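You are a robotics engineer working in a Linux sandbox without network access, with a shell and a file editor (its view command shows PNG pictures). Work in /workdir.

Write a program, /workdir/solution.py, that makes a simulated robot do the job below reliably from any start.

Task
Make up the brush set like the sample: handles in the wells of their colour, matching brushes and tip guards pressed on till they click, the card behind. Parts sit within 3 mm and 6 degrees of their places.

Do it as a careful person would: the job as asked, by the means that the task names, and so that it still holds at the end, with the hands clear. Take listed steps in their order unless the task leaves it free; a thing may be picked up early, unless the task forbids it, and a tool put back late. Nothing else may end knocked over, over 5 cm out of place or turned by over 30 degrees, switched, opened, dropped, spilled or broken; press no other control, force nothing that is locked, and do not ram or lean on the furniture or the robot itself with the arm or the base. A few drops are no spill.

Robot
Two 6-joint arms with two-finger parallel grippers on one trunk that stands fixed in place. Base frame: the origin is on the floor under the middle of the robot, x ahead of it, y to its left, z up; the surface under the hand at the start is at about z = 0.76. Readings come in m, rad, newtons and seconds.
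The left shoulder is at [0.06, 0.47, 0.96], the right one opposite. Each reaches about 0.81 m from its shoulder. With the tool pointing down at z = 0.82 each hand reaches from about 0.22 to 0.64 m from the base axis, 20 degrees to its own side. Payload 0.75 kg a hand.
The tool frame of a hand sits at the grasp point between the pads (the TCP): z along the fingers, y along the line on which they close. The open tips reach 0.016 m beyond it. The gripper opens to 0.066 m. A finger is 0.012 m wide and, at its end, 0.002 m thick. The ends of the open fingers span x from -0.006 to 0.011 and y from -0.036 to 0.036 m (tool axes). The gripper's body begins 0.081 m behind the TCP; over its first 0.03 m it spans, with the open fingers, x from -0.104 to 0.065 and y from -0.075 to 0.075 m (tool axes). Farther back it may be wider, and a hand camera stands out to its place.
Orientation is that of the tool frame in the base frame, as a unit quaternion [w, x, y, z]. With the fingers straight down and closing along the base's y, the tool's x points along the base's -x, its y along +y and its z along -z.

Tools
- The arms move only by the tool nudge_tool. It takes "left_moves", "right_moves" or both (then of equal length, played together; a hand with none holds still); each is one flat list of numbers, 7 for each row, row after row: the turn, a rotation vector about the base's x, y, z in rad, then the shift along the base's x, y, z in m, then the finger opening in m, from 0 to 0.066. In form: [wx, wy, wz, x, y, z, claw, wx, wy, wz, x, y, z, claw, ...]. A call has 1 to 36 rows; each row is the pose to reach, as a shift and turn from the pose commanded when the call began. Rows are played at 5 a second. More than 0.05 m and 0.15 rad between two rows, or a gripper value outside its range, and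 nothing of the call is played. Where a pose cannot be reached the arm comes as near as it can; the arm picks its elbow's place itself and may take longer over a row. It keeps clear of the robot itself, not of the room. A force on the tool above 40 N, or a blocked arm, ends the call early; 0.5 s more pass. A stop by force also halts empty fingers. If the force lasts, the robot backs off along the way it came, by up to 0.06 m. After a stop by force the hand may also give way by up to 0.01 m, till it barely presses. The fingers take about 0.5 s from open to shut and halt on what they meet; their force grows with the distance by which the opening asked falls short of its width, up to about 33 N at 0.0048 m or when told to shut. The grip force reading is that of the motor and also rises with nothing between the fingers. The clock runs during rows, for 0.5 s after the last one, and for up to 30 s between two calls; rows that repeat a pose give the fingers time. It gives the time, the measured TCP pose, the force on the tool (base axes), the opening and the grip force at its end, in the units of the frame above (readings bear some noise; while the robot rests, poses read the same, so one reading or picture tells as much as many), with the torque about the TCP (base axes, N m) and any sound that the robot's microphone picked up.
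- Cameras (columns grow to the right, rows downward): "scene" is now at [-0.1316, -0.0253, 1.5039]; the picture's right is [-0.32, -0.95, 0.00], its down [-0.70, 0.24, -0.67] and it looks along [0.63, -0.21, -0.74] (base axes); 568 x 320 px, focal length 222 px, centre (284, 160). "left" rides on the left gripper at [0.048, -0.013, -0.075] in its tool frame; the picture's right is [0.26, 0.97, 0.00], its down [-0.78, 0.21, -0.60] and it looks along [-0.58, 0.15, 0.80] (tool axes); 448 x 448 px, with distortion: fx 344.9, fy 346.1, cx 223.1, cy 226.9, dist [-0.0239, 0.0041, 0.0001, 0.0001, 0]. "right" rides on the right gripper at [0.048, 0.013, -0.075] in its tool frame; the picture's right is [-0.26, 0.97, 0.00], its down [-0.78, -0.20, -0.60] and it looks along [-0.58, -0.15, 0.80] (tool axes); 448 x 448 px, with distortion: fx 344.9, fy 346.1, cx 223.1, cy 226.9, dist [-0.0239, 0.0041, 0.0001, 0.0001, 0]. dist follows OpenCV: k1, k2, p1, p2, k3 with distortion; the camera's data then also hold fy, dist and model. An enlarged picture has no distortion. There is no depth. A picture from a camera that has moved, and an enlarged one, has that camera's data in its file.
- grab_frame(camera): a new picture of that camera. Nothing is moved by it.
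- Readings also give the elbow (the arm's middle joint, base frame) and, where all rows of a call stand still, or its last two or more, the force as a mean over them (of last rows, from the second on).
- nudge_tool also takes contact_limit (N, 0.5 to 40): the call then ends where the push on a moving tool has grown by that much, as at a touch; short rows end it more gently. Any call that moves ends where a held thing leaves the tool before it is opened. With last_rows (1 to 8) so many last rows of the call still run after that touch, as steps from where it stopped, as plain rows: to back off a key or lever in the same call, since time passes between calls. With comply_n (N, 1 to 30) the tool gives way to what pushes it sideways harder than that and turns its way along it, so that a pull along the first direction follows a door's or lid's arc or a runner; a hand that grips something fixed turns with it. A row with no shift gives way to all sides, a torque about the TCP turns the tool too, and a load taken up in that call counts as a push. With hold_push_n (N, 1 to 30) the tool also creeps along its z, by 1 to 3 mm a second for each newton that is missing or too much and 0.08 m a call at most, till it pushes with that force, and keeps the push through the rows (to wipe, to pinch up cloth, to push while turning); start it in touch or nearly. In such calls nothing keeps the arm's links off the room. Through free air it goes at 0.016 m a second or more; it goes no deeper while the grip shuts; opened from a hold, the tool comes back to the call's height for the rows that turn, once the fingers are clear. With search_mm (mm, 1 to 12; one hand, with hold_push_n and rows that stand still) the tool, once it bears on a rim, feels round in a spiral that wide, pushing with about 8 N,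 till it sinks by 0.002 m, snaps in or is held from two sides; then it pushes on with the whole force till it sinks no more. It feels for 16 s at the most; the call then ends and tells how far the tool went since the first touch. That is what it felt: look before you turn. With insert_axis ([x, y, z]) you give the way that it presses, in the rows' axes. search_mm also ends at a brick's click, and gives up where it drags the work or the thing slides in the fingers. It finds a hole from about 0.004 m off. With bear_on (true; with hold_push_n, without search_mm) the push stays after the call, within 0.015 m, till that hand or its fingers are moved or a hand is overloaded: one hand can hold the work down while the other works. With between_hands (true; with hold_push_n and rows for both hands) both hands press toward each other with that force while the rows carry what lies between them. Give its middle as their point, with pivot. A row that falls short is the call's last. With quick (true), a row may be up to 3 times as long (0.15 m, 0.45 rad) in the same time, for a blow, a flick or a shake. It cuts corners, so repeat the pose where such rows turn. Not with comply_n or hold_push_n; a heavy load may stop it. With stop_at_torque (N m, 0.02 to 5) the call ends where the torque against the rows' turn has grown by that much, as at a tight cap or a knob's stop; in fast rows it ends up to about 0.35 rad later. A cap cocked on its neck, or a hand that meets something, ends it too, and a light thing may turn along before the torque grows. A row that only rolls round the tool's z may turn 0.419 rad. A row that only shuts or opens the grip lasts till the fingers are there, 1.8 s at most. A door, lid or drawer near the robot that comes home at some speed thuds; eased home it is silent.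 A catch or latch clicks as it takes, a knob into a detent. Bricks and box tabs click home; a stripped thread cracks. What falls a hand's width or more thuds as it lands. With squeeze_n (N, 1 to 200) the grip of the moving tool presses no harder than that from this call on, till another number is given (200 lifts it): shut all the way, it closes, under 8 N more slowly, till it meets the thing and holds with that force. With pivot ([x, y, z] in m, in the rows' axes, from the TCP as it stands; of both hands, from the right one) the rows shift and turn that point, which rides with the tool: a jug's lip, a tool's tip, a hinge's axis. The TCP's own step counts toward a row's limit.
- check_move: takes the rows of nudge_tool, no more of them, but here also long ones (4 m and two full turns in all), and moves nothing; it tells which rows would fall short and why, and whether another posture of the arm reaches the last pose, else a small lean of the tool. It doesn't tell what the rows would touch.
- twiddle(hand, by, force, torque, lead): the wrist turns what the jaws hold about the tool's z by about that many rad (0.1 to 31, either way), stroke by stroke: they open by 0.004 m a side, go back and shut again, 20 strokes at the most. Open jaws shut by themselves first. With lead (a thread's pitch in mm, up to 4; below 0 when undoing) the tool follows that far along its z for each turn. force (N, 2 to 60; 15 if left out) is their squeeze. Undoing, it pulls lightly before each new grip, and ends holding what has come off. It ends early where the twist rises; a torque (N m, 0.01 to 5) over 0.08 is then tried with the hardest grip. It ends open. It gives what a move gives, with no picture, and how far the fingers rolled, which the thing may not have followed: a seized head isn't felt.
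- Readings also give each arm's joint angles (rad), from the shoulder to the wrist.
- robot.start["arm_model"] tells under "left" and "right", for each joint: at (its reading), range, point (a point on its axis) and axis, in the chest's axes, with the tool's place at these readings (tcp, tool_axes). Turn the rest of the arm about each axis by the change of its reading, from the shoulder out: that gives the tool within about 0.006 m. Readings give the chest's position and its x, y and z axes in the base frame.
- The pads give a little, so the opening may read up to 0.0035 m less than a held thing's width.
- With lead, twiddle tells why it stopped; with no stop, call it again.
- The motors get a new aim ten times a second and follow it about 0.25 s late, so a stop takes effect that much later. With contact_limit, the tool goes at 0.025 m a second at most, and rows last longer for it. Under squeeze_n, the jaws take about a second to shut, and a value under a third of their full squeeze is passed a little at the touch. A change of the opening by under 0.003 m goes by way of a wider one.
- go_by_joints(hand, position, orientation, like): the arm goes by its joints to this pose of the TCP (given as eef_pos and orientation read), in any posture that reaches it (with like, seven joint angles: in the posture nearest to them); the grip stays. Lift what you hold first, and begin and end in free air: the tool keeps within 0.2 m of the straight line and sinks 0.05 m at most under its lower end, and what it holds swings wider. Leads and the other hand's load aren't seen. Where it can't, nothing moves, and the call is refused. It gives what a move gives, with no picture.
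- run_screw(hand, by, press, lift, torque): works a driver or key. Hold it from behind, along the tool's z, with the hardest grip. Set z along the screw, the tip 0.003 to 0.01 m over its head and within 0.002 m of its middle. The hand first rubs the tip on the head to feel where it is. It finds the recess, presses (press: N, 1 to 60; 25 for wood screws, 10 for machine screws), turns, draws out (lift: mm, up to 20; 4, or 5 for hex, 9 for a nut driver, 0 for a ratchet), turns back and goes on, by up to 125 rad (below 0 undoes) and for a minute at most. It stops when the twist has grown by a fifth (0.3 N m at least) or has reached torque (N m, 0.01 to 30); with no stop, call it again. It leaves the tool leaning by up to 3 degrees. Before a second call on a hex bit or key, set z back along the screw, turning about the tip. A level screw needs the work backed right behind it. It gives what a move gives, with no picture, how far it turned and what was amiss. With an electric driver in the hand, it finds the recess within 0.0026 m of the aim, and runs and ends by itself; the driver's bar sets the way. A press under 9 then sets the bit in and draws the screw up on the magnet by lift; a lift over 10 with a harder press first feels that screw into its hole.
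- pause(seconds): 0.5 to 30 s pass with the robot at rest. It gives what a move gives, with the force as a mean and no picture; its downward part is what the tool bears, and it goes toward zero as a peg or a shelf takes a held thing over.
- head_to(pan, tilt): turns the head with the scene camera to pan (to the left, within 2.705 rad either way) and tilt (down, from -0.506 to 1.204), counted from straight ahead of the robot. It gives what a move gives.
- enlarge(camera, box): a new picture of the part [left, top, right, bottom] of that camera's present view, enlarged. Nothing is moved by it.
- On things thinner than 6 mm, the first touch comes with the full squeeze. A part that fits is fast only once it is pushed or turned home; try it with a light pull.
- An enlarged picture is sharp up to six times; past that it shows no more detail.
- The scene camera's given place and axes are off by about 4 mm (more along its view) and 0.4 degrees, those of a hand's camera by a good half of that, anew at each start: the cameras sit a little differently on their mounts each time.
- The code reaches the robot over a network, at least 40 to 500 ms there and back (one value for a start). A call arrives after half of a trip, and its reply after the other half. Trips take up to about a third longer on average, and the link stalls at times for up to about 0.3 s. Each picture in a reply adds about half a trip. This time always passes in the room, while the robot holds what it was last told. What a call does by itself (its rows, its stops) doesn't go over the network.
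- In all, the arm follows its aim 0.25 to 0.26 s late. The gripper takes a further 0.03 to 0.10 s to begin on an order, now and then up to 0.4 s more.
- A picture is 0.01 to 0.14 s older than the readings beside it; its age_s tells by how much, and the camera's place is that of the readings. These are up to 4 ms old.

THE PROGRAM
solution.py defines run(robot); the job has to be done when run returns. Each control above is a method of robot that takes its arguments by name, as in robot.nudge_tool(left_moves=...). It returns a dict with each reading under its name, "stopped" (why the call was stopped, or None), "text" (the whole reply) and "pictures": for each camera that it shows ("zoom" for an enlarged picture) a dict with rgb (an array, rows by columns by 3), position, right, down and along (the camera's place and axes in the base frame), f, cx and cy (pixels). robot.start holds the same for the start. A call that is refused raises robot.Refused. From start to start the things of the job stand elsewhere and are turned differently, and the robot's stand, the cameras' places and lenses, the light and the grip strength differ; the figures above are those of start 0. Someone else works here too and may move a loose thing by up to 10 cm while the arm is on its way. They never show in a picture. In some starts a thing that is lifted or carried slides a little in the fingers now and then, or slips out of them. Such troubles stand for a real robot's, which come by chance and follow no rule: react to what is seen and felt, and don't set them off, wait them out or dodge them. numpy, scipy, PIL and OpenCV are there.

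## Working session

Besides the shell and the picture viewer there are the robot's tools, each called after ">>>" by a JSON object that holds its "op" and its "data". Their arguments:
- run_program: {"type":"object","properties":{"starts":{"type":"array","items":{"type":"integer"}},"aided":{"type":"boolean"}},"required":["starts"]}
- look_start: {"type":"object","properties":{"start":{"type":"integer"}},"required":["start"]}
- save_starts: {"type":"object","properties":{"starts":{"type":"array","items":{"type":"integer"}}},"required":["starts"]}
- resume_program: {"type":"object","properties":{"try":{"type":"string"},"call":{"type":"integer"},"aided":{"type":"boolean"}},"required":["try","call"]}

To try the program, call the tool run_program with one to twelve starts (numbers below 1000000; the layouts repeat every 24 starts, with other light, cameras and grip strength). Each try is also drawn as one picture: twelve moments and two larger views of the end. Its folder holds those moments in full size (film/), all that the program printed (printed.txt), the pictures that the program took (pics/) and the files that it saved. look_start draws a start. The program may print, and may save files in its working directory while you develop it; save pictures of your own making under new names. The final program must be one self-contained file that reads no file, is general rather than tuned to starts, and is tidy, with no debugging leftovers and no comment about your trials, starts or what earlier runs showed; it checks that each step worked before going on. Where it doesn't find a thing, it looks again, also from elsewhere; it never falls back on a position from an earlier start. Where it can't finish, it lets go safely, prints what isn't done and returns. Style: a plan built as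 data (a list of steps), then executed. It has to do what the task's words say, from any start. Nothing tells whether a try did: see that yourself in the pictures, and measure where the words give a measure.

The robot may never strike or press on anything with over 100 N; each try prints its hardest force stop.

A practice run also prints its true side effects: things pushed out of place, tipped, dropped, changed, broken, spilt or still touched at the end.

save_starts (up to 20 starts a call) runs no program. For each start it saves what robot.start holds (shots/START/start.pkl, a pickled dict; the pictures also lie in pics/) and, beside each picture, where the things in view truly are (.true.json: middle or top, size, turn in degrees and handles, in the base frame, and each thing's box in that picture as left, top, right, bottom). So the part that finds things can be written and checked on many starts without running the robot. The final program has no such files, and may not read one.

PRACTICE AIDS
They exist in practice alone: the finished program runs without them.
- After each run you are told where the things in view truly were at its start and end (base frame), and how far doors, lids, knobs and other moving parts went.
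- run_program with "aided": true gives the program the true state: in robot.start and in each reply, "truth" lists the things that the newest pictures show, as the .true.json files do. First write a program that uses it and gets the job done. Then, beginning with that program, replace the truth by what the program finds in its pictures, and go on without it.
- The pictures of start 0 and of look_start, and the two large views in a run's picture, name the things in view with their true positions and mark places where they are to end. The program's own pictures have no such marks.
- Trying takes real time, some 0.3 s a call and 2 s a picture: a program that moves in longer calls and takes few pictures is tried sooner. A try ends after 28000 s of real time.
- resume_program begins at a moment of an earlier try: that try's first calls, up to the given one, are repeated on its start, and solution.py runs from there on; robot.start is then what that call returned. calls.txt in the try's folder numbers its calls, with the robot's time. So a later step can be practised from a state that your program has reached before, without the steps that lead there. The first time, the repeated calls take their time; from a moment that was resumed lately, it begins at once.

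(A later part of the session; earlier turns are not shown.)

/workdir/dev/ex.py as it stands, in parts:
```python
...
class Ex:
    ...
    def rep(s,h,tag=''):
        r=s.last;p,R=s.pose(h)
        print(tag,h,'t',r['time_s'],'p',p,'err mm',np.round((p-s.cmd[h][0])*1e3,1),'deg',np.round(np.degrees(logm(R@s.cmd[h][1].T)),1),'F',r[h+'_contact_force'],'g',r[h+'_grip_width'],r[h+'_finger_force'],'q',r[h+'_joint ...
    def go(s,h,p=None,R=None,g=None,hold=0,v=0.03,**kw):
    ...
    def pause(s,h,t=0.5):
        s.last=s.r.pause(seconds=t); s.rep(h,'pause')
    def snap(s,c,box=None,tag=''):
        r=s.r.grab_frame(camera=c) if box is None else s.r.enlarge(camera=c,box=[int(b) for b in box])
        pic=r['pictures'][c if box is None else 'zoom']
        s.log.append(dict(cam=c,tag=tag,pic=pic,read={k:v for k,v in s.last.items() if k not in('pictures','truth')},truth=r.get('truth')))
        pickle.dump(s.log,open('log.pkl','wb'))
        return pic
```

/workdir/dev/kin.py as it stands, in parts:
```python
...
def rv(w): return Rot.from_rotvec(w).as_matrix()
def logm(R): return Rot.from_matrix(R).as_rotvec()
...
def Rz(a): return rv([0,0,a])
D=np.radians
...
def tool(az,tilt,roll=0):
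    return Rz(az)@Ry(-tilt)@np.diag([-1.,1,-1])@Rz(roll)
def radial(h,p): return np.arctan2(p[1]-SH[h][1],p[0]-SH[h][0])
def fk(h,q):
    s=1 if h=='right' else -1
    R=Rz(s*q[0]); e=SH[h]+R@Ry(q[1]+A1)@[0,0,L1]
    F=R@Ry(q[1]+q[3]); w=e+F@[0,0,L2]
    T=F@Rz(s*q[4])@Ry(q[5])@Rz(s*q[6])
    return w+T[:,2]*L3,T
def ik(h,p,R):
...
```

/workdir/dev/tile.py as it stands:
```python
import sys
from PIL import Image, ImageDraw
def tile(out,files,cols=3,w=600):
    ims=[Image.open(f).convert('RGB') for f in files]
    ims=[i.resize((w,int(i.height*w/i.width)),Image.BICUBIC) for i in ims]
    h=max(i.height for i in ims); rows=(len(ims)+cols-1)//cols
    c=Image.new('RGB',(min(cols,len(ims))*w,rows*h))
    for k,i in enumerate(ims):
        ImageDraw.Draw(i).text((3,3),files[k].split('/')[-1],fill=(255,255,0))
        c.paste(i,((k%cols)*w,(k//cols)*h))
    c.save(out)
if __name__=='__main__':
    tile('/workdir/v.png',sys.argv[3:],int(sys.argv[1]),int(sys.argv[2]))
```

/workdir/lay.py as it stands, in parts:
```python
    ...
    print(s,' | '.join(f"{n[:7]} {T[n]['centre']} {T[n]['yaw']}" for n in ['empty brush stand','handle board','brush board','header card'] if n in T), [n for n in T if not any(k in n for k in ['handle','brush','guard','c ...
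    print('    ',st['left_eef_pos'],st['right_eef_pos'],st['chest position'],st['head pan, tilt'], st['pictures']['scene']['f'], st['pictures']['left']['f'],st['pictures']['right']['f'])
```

View /workdir/v.png

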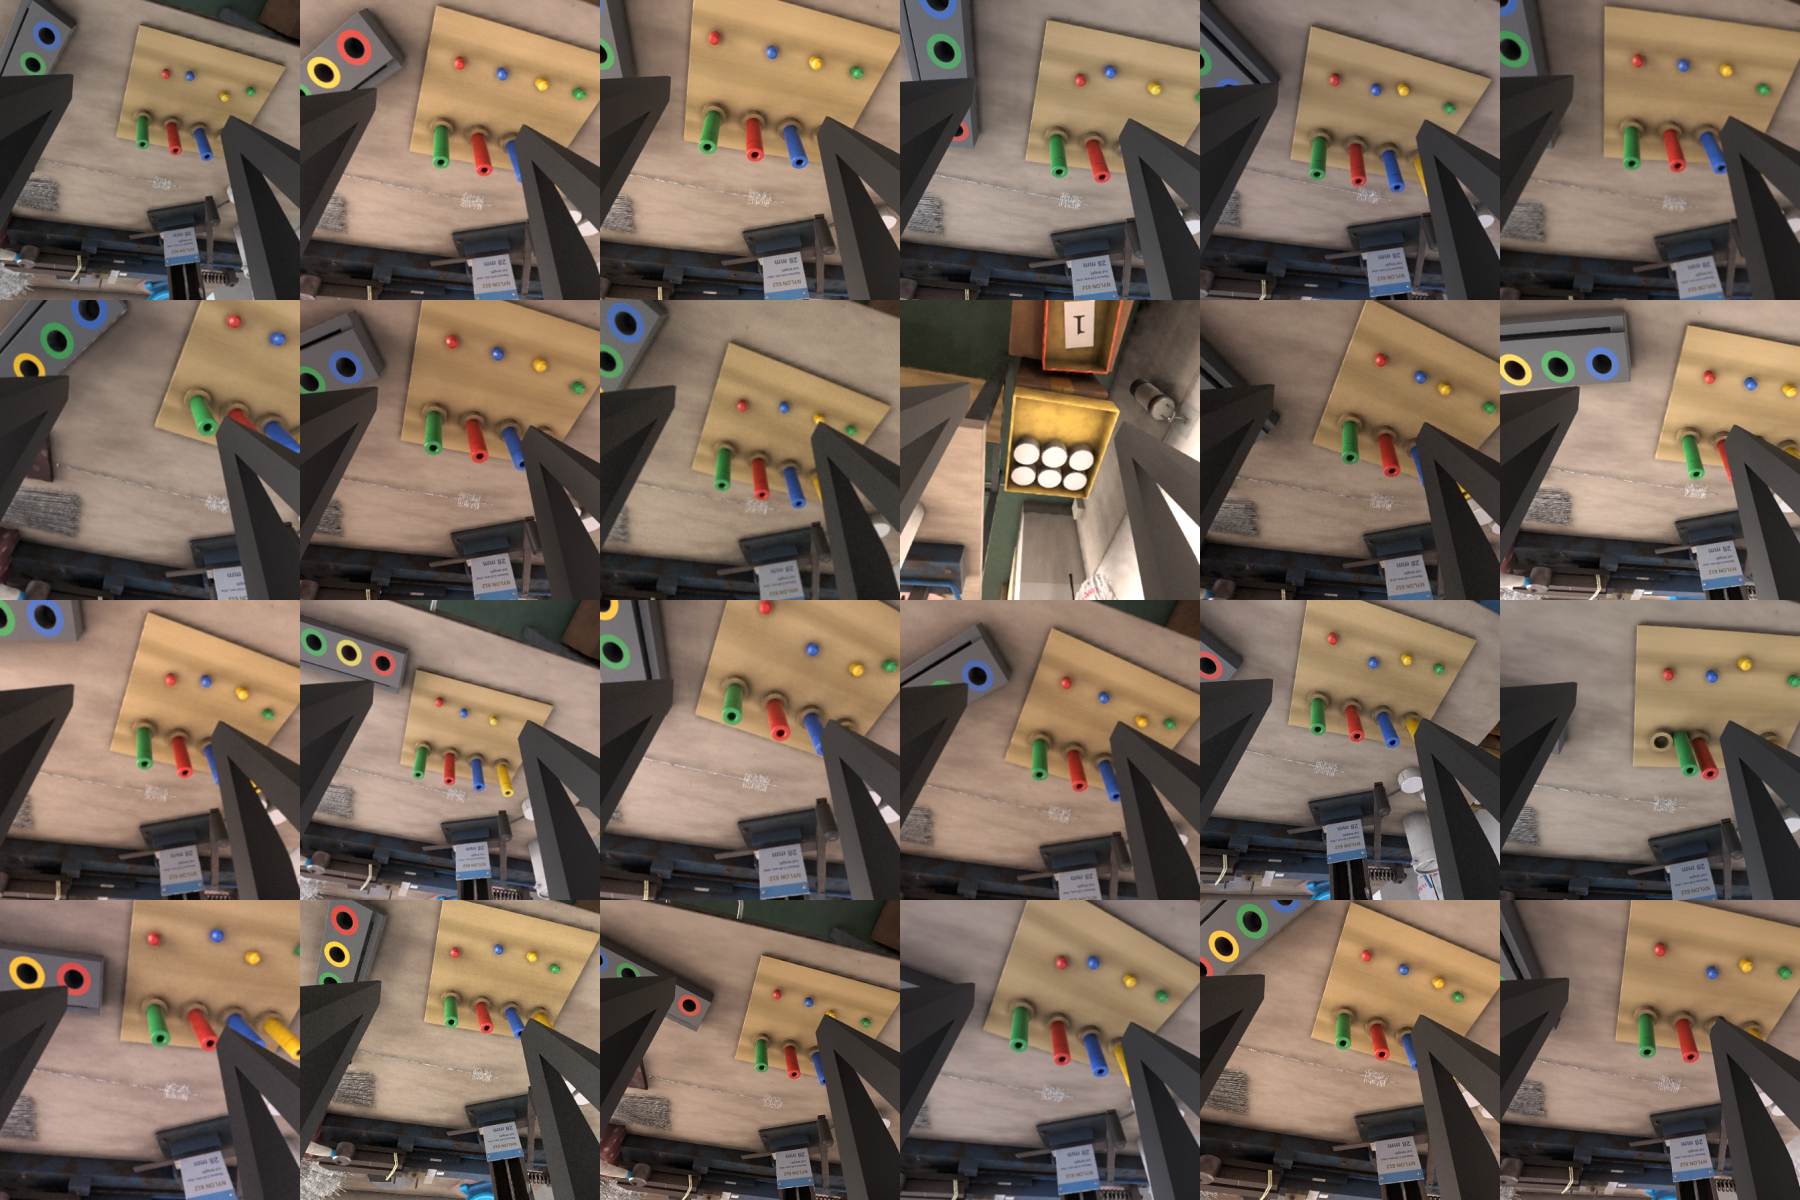

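View /workdir/v2.png

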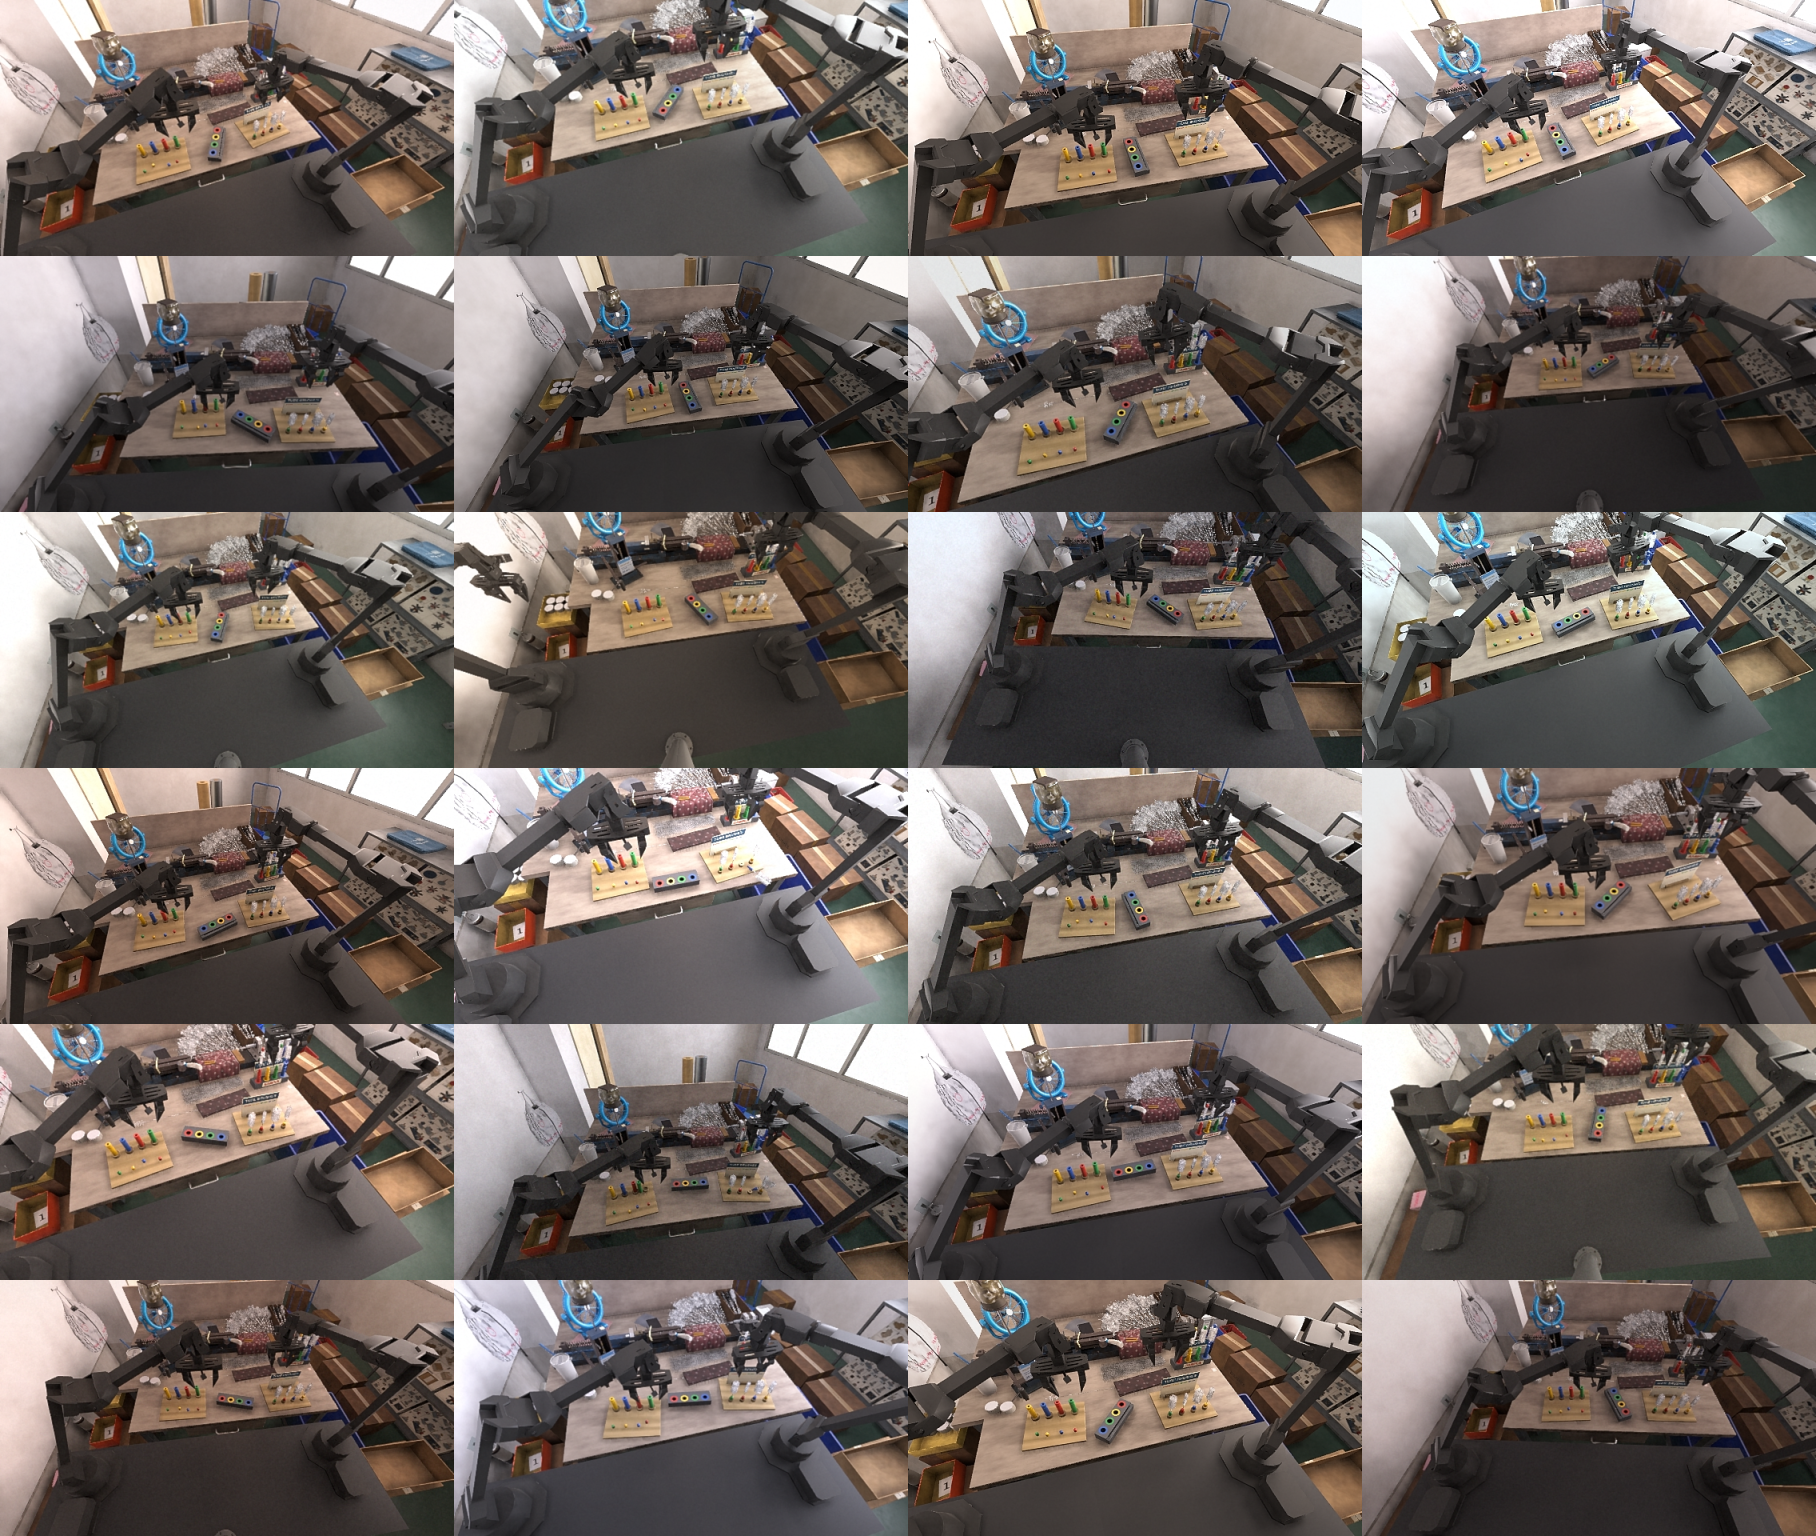

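```bash
cd /workdir && cat > dev/lay2.py <<'E'
import json,numpy as np
def truth(s):
    T={}
    for c in('scene','left','right'):
        for t in json.load(open(f'/workdir/shots/{s}/pics/000_{c}.true.json'))['things']: T[t['name']]=t
    return T
if __name__=='__main__':
  for s in range(24):
    T=truth(s); o=f'{s:2d} '
    for b,names in(('handle board',[c+' handle' for c in('green','red','blue','yellow')]+[c+' tip guard' for c in('red','blue','yellow','green')]),('header card',[c+' nylon brush' for c in('medium','thin','thick','slim')])):
        if b not in T: o+=' (no board)'; continue
        a=np.radians(T[b]['yaw']); R=np.array([[np.cos(a),np.sin(a)],[-np.sin(a),np.cos(a)]])
        for n in names:
            if n in T:
                d=R@(np.array(T[n]['centre'][:2])-T[b]['centre'][:2])*1e3
                o+=f" {d[0]:4.0f},{d[1]:4.0f}"+(f"[tilt {T[n]['tilt']} z{T[n]['centre'][2]}]" if T[n]['tilt'] else '')
            else: o+='     ?    '
        o+=' |'
    print(o)
  print(truth(17)['green handle'],truth(0).keys())
E
python3 dev/lay2.py; python3 -c "
from PIL import Image
Image.open('shots/17/pics/000_left.png').crop((150,120,400,320)).resize((1000,800),Image.BICUBIC).save('v.png')"
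```

```text
 0    81,  45   27,  45  -27,  46  -81,  46   65, -44   26, -50  -42, -30  -82, -49 |  -81,-110  -27,-109   27,-110   80,-110 |
 1    81,  45   27,  45  -27,  44  -81,  44   81, -50   27, -50  -27, -51  -81, -51 |  -81,-109  -27,-110   27,-111   81,-111 |
 2    81,  45   27,  46  -27,  45  -81,  45   92, -52   26, -49  -28, -50  -82, -50 |  -82,-109  -28,-109   26,-110   81,-110 |
 3    81,  45   27,  45  -27,  45  -81,  45   69, -43   37, -60  -27, -50  -97, -49 |  -81,-109  -27,-110   28,-110   81,-109 |
 4    81,  45   27,  45  -27,  45  -81,  46   80, -50   26, -50   -8, -59  -82, -49 |  -81,-111  -27,-111   27,-110   81,-110 |
 5    81,  45   28,  46  -27,  45  -80,  46   81, -50   27, -49  -27, -50  -84, -31 |  -82,-109  -28,-110   26,-109   80,-110 |
 6    81,  46   27,  46  -27,  45  -81,  44   81, -49   27, -49     ?         ?     |  -81,-110  -27,-110   27,-110   81,-110 |
 7    81,  45   27,  45  -27,  45  -81,  45   81, -50   27, -50  -27, -50  -89, -36 |  -81,-111  -27,-110   28,-110   81,-110 |
 8    81,  46   26,  45  -27,  44  -81,  45   82, -34   27, -49  -26, -50  -80, -51 |  -82,-110  -28,-110   26,-110   81,-110 |
 9  (no board)  -81,-110  -27,-110   28,-110   82,-109 |
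10    81,  45   27,  45  -27,  46  -82,  45   81, -49   27, -50   -9, -49  -81, -50 |  -82,-109  -28,-109   26,-110   80,-111 |
11    81,  45   27,  45  -27,  44  -82,  44   81, -50   27, -50  -27, -50     ?     |  -81,-109  -27,-110   27,-110   80,-110 |
12    81,  45   27,  45  -27,  45  -81,  44   71, -39   28, -50  -27, -50  -81, -34 |  -82,-109  -28,-110   26,-110   80,-111 |
13    81,  46   27,  45  -27,  44  -81,  44   73, -59   27, -50  -27, -51     ?     |  -80,-110  -26,-110   71,-191[tilt 88 z0.777]   82,-109 |
14    81,  44   28,  45  -27,  45  -80,  46   81, -51   15, -31  -46, -32  -82, -49 |  -80,-110  -26,-110   28,-110   81,-109 |
15    81,  45   27,  46  -26,  46  -80,  45   82, -50   27, -50  -40, -39  -81, -49 |  -80,-111  -26,-110   27,-110   82,-110 |
16    81,  45   27,  45  -27,  46  -81,  46   81, -50   18, -33  -27, -49  -82, -49 |  -82,-110  -28,-110   26,-110   80,-110 |
17    53,  39   27,  44  -26,  45  -81,  45   80, -51   26, -51  -11, -67  -82, -50 |  -81,-110  -27,-110  106, -78[tilt 78 z0.787]   81,-110 |
18    80,  46   26,  45  -27,  45  -81,  45   95, -37   28, -50  -23, -33  -81, -50 |  -81,-111  -27,-111   27,-110   81,-110 |
19    81,  46   27,  45  -27,  44  -81,  44   89, -33   27, -50  -27, -51  -70, -41 |  -81,-109  -27,-110   28,-110   81,-109 |
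20  (no board)  -82,-109  -28,-110   26,-110   80,-111 |
21    81,  45   28,  44  -26,  45  -81,  46   61, -35   27, -50  -27, -49  -82, -50 |  -82,-109  -28,-110   26,-110   80,-110 |
22    81,  45   27,  45  -26,  45  -80,  46   81, -50   28, -50  -27, -50  -66, -41 |  -81,-111  -27,-111   27,-110   81,-109 |
23    81,  46   27,  45  -27,  45  -81,  45   82, -49   12, -34  -27, -49  -81, -50 |  -80,-111  -26,-111   28,-110   82,-110 |
{'name': 'green handle', 'centre': [0.467, 0.118, 0.809], 'size': [0.02, 0.02, 0.08], 'yaw': -55.0, 'tilt': 0, 'foot_top_z': [0.769, 0.849]} dict_keys(['empty brush stand', 'red handle', 'yellow handle', 'green handle', 'blue handle', 'header card', 'thin nylon brush', 'red tip guard', 'slim nylon brush', 'yellow tip guard', 'medium nylon brush', 'green tip guard', 'thick nylon brush', 'blue tip guard', 'brush board', 'handle board'])
```

View /workdir/v.png

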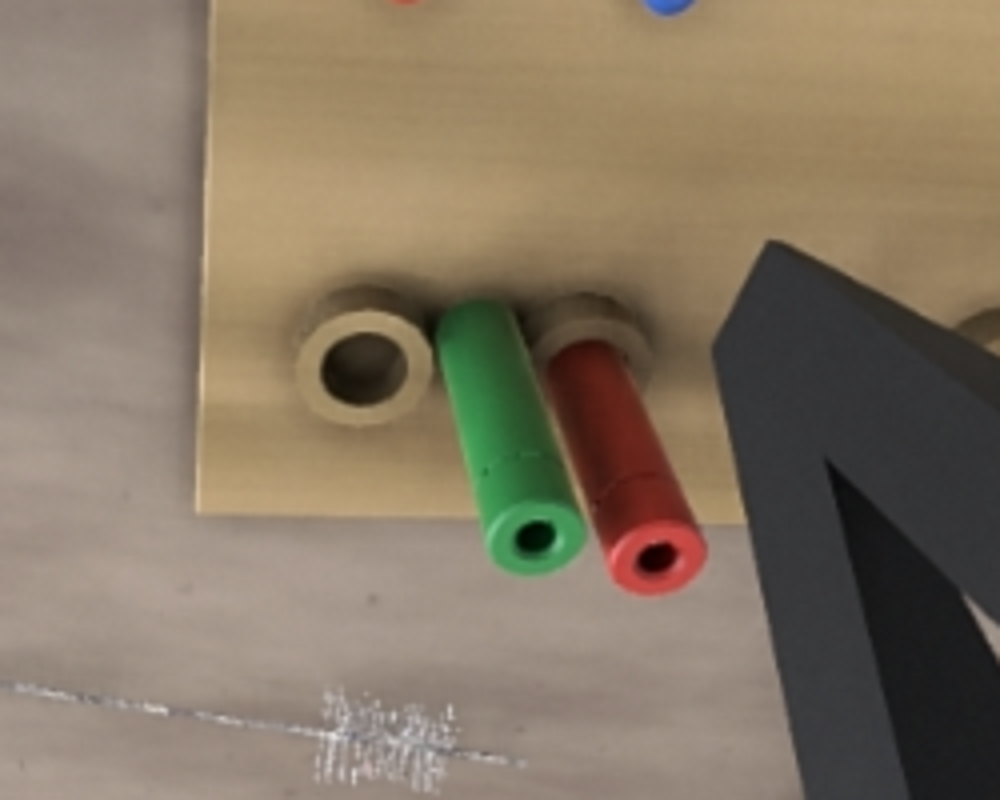

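```bash
cd /workdir && cat > dev/vis0.py <<'E'
import numpy as np, cv2, pickle
from kin import *
from scipy.optimize import least_squares
from scipy.ndimage import map_coordinates
class Pic:
    def __init__(s,p):
        s.rgb=np.asarray(p['rgb']); s.t=np.array(p['position'],float)
        M=np.array([p['right'],p['down'],p['along']],float).T; u,_,v=np.linalg.svd(M); s.R=u@v
        s.f=np.array([p['f'],p.get('fy',p['f'])]); s.c=np.array([p['cx'],p['cy']],float); s.k=np.array(p.get('dist',[0]*5),float)
    def px(s,X):
        x=X[...,:2]/X[...,2:]; r=(x*x).sum(-1,keepdims=True)
        return x*(1+s.k[0]*r+s.k[1]*r*r)*s.f+s.c
    def ray(s,uv):
        x0=(np.asarray(uv,float)-s.c)/s.f; x=x0
        for _ in range(4):
            r=(x*x).sum(-1,keepdims=True); x=x0/(1+s.k[0]*r+s.k[1]*r*r)
        return np.concatenate([x,np.ones_like(x[...,:1])],-1)
    def proj(s,P): return s.px((np.asarray(P)-s.t)@s.R)
    def plane(s,uv,z):
        d=s.ray(uv)@s.R.T; return s.t+d*((z-s.t[2])/d[...,2:])
    def sample(s,uv):
        return np.stack([map_coordinates(s.rgb[...,k].astype(float),[uv[...,1],uv[...,0]],order=1,mode='nearest') for k in range(3)],-1)
def mask(rgb,c):
    hsv=cv2.cvtColor(rgb,cv2.COLOR_RGB2HSV_FULL).astype(float); h=hsv[...,0]*360/256; s=hsv[...,1]/255; v=hsv[...,2]
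    h0,dh,s0={'red':(0,14,.5),'yellow':(45,10,.62),'green':(130,30,.3),'blue':(222,16,.35)}[c]
    return (abs((h-h0+180)%360-180)<dh)&(s>s0)&(v>45)
def edges(pic,uv,n,w):
    t=np.arange(-w,w+.01,.25); pr=pic.sample(uv[:,None]+n[:,None]*t[None,:,None])
    g=np.linalg.norm(pr[:,4:]-pr[:,:-4],axis=-1); k=g.argmax(1); out=[];q=[]
    for i in range(len(uv)):
        a,b=max(k[i]-6,0),min(k[i]+7,g.shape[1]); ww=np.maximum(g[i,a:b]-.3*g[i,k[i]],0); out.append((t[2:-2][a:b]*ww).sum()/max(ww.sum(),1e-9)); q.append(g[i,k[i]])
    return np.array(out),np.array(q)
E
cat > dev/t1.py <<'E'
from vis0 import *
L=pickle.load(open('/workdir/runs/005_start0/log.pkl','rb'))
C=['red','yellow','green','blue']
for l in L[:5]:
    pic=Pic(l['pic'])
    cen={}
    for c in C:
        m=mask(pic.rgb,c).astype(np.uint8); cs,hi=cv2.findContours(m,cv2.RETR_CCOMP,cv2.CHAIN_APPROX_NONE)
        for k,cc in enumerate(cs):
            if hi[0,k,3]>=0 and 200<cv2.contourArea(cc) and cc[:,0,1].mean()<220: cen[c]=pic.plane(cc[:,0].mean(0),0.796)
    idx=[C.index(c) for c in cen]; P=np.array(list(cen.values()))
    u=P[-1]-P[0]; u/=np.linalg.norm(u); sp=0.046
    o=(P-np.outer((np.array(idx)-1.5)*sp,u)).mean(0)
    R0=Rz(np.arctan2(u[1],u[0]))
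    x=np.array([0,0,0,*o,0.0105,0.0175])
    a=np.linspace(0,2*np.pi,48,endpoint=False); cir=np.c_[np.cos(a),np.sin(a),0*a]
    def pts(x,dr=0):
        M=np.vstack([cir*(r+dr)+[(i-1.5)*sp,0,0] for i in idx for r in x[6:8]])
        return pic.proj(M@(rv(x[:3])@R0).T+x[3:6])
    for w in(8,5,3,2.5,2.5):
        uv=pts(x); tg=uv.reshape(-1,48,2); tg=(np.roll(tg,1,1)-np.roll(tg,-1,1)).reshape(-1,2); n=np.c_[-tg[:,1],tg[:,0]]; n/=np.linalg.norm(n,axis=1)[:,None]
        d,q=edges(pic,uv,n,w); ok=(q>15)&(uv>3).all(1)&(uv<444).all(1); tar=uv+n*d[:,None]
        r=least_squares(lambda x:((pts(x)-tar)*n).sum(1)[ok],x,loss='cauchy',f_scale=w/6,x_scale=[1,1,1,.1,.1,.1,.01,.01]); x=r.x
    R=rv(x[:3])@R0
    Rt=Rz(D(155)); 
    print(list(cen),'rms',np.median(abs(r.fun)).round(2),'o',x[3:6].round(4),'r',x[6:].round(5),'rot err',np.degrees(logm(R@Rt.T)).round(2),l['read']['right_joint angles'])
E
cd dev; python3 t1.py; cd ..; python3 dev/tile.py 2 800 shots/13/pics/000_right.png shots/17/pics/000_right.png
```

```text
['red', 'yellow', 'green', 'blue'] rms 0.12 o [ 0.4025 -0.1481  0.806 ] r [0.0102  0.01675] rot err [-0.09  4.04 -4.81] [0.766, 0.41, 0.0, 1.482, 0.005, 1.258, 0.003]
['red', 'yellow', 'green'] rms 0.12 o [ 0.4003 -0.1498  0.8027] r [0.01023 0.01675] rot err [ 0.64  4.34 -4.9 ] [0.763, 0.199, 0.0, 1.74, 0.007, 0.962, -0.009]
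['red', 'yellow', 'green'] rms 0.11 o [ 0.4012 -0.1518  0.8002] r [0.01024 0.01679] rot err [ 0.47  3.8  -5.44] [0.845, 0.141, 0.0, 1.815, -0.194, 0.998, 0.757]
['red', 'yellow', 'green', 'blue'] rms 0.15 o [ 0.4191 -0.1661  0.7938] r [0.01023 0.01671] rot err [ 0.74  2.73 -6.6 ] [0.791, 0.003, 0.0, 2.395, -0.881, 0.066, 0.976]
['red', 'yellow', 'green', 'blue'] rms 0.16 o [ 0.4191 -0.166   0.794 ] r [0.01024 0.01672] rot err [ 0.77  2.86 -6.71] [0.791, 0.003, 0.0, 2.395, -0.897, 0.066, 0.983]
```

View /workdir/v.png

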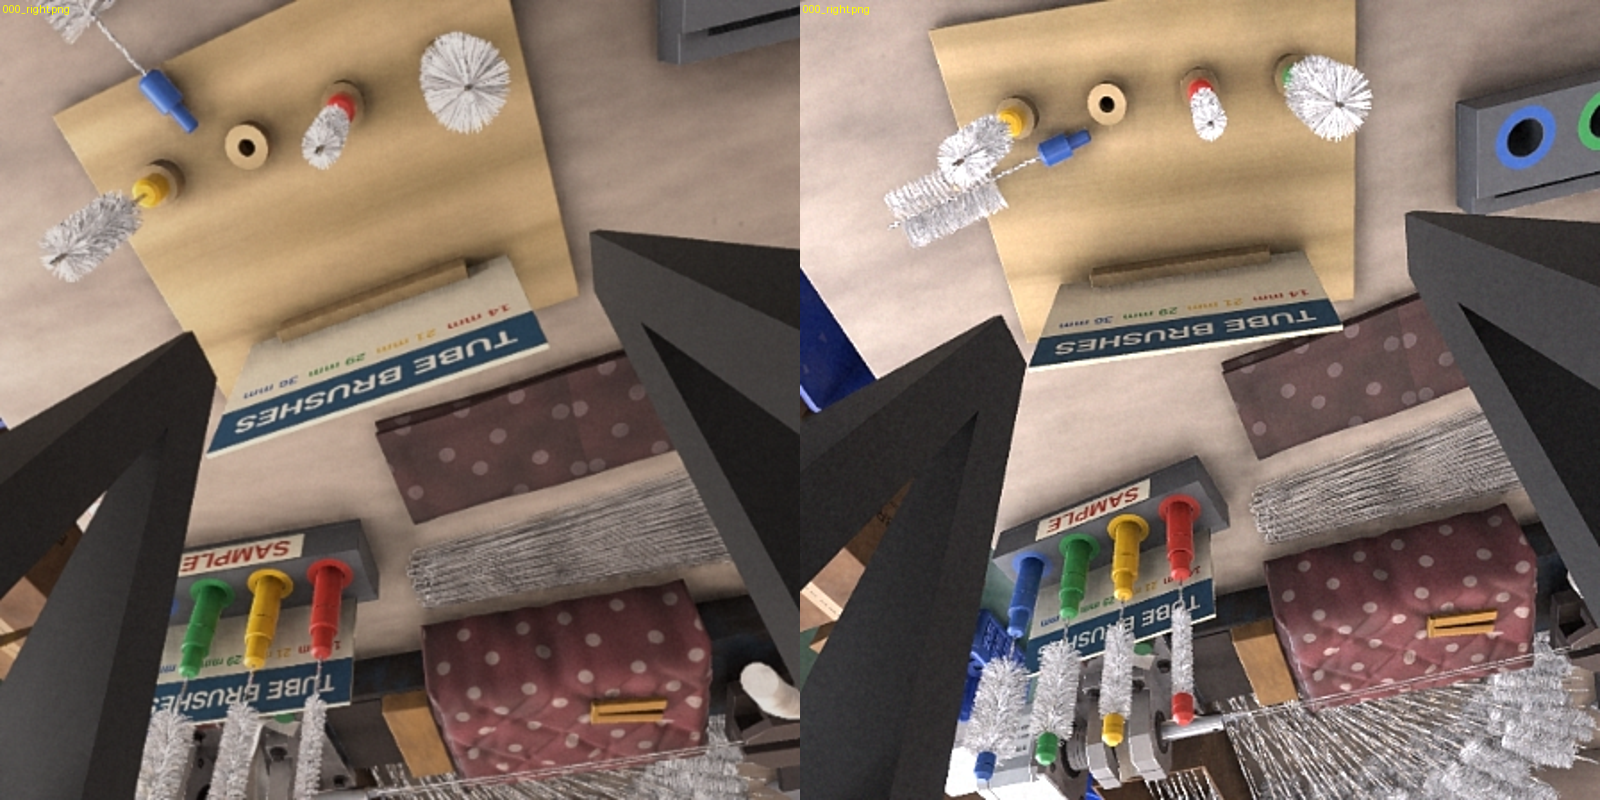

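```bash
cd /workdir && cat >> dev/ex.py <<'E'
    def joints(s,h,p,R,fam=0):
        q=ik(h,p,R)[fam]; x,y,z,w=Rot.from_matrix(R).as_quat()
        s.last=s.r.go_by_joints(hand=h,position=[float(a) for a in p],orientation=[float(a) for a in(w,x,y,z)],like=[float(a) for a in q])
        s.cmd[h]=[np.array(p,float),R]; s.rep(h,'J'); return q
E
cat > solution.py <<'E'
import sys; sys.path.insert(0,'/workdir/dev')
from ex import *
def run(robot):
    e=Ex(robot); t0=time.time()
    T={t['name']:t for t in robot.start['truth']}
    c=np.array(T['empty brush stand']['centre']); c[2]=0.796
    rec=[]
    def view(h,az,tilt,dist):
        R=tool(az,tilt); d=R@[-0.29,0,0.957]
        p=c-d*dist-R@[0.048,0,-0.075]
        if ik(h,p,R) is None: print('no',h,az,tilt); return None
        try: q=e.joints(h,p,R)
        except robot.Refused as x: print('refused',x); return None
        e.pause(h); e.snap(h); e.log[-1]['qc']=q; return q
    def play(h,q):
        for d in [0.04]+list(0.04-0.003*np.arange(1,9))+list(0.016+0.003*np.arange(1,9)):
            qc=q+np.array([1,-1,0,1,1,1,1])*(d-0.02)*np.array([1,1,0,1,2,2,2])
            e.go(h,*fk(h,qc),hold=1)
            rec.append((h,qc,{k:v for k,v in e.last.items() if k not in('truth','pictures')}))
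        pickle.dump(rec,open('rec.pkl','wb'))
    e.joints('left',[0.33,0.3,1.05],tool(D(-30),0))
    a=radial('right',c)
    for i,(az,tilt,dist) in enumerate([(0,0,.22),(-40,10,.22),(40,10,.22),(-90,0,.22),(80,0,.24),(0,20,.25),(-40,35,.22),(-40,50,.3),(30,40,.25)]):
        q=view('right',a+D(az),D(tilt),dist)
        if q is not None and i in(0,6): play('right',q); e.snap('right')
    e.joints('right',[0.35,-0.35,1.05],tool(D(20),0))
    a=radial('left',c)
    for i,(az,tilt,dist) in enumerate([(0,20,.3),(-30,20,.35),(30,25,.35),(0,40,.35),(0,15,.35)]):
        q=view('left',a+D(az),D(tilt),dist)
        if q is not None and i==0: play('left',q)
    pickle.dump(e.log,open('log.pkl','wb'))
    print('real',time.time()-t0, t0)
E
```

```text
(no output)
```

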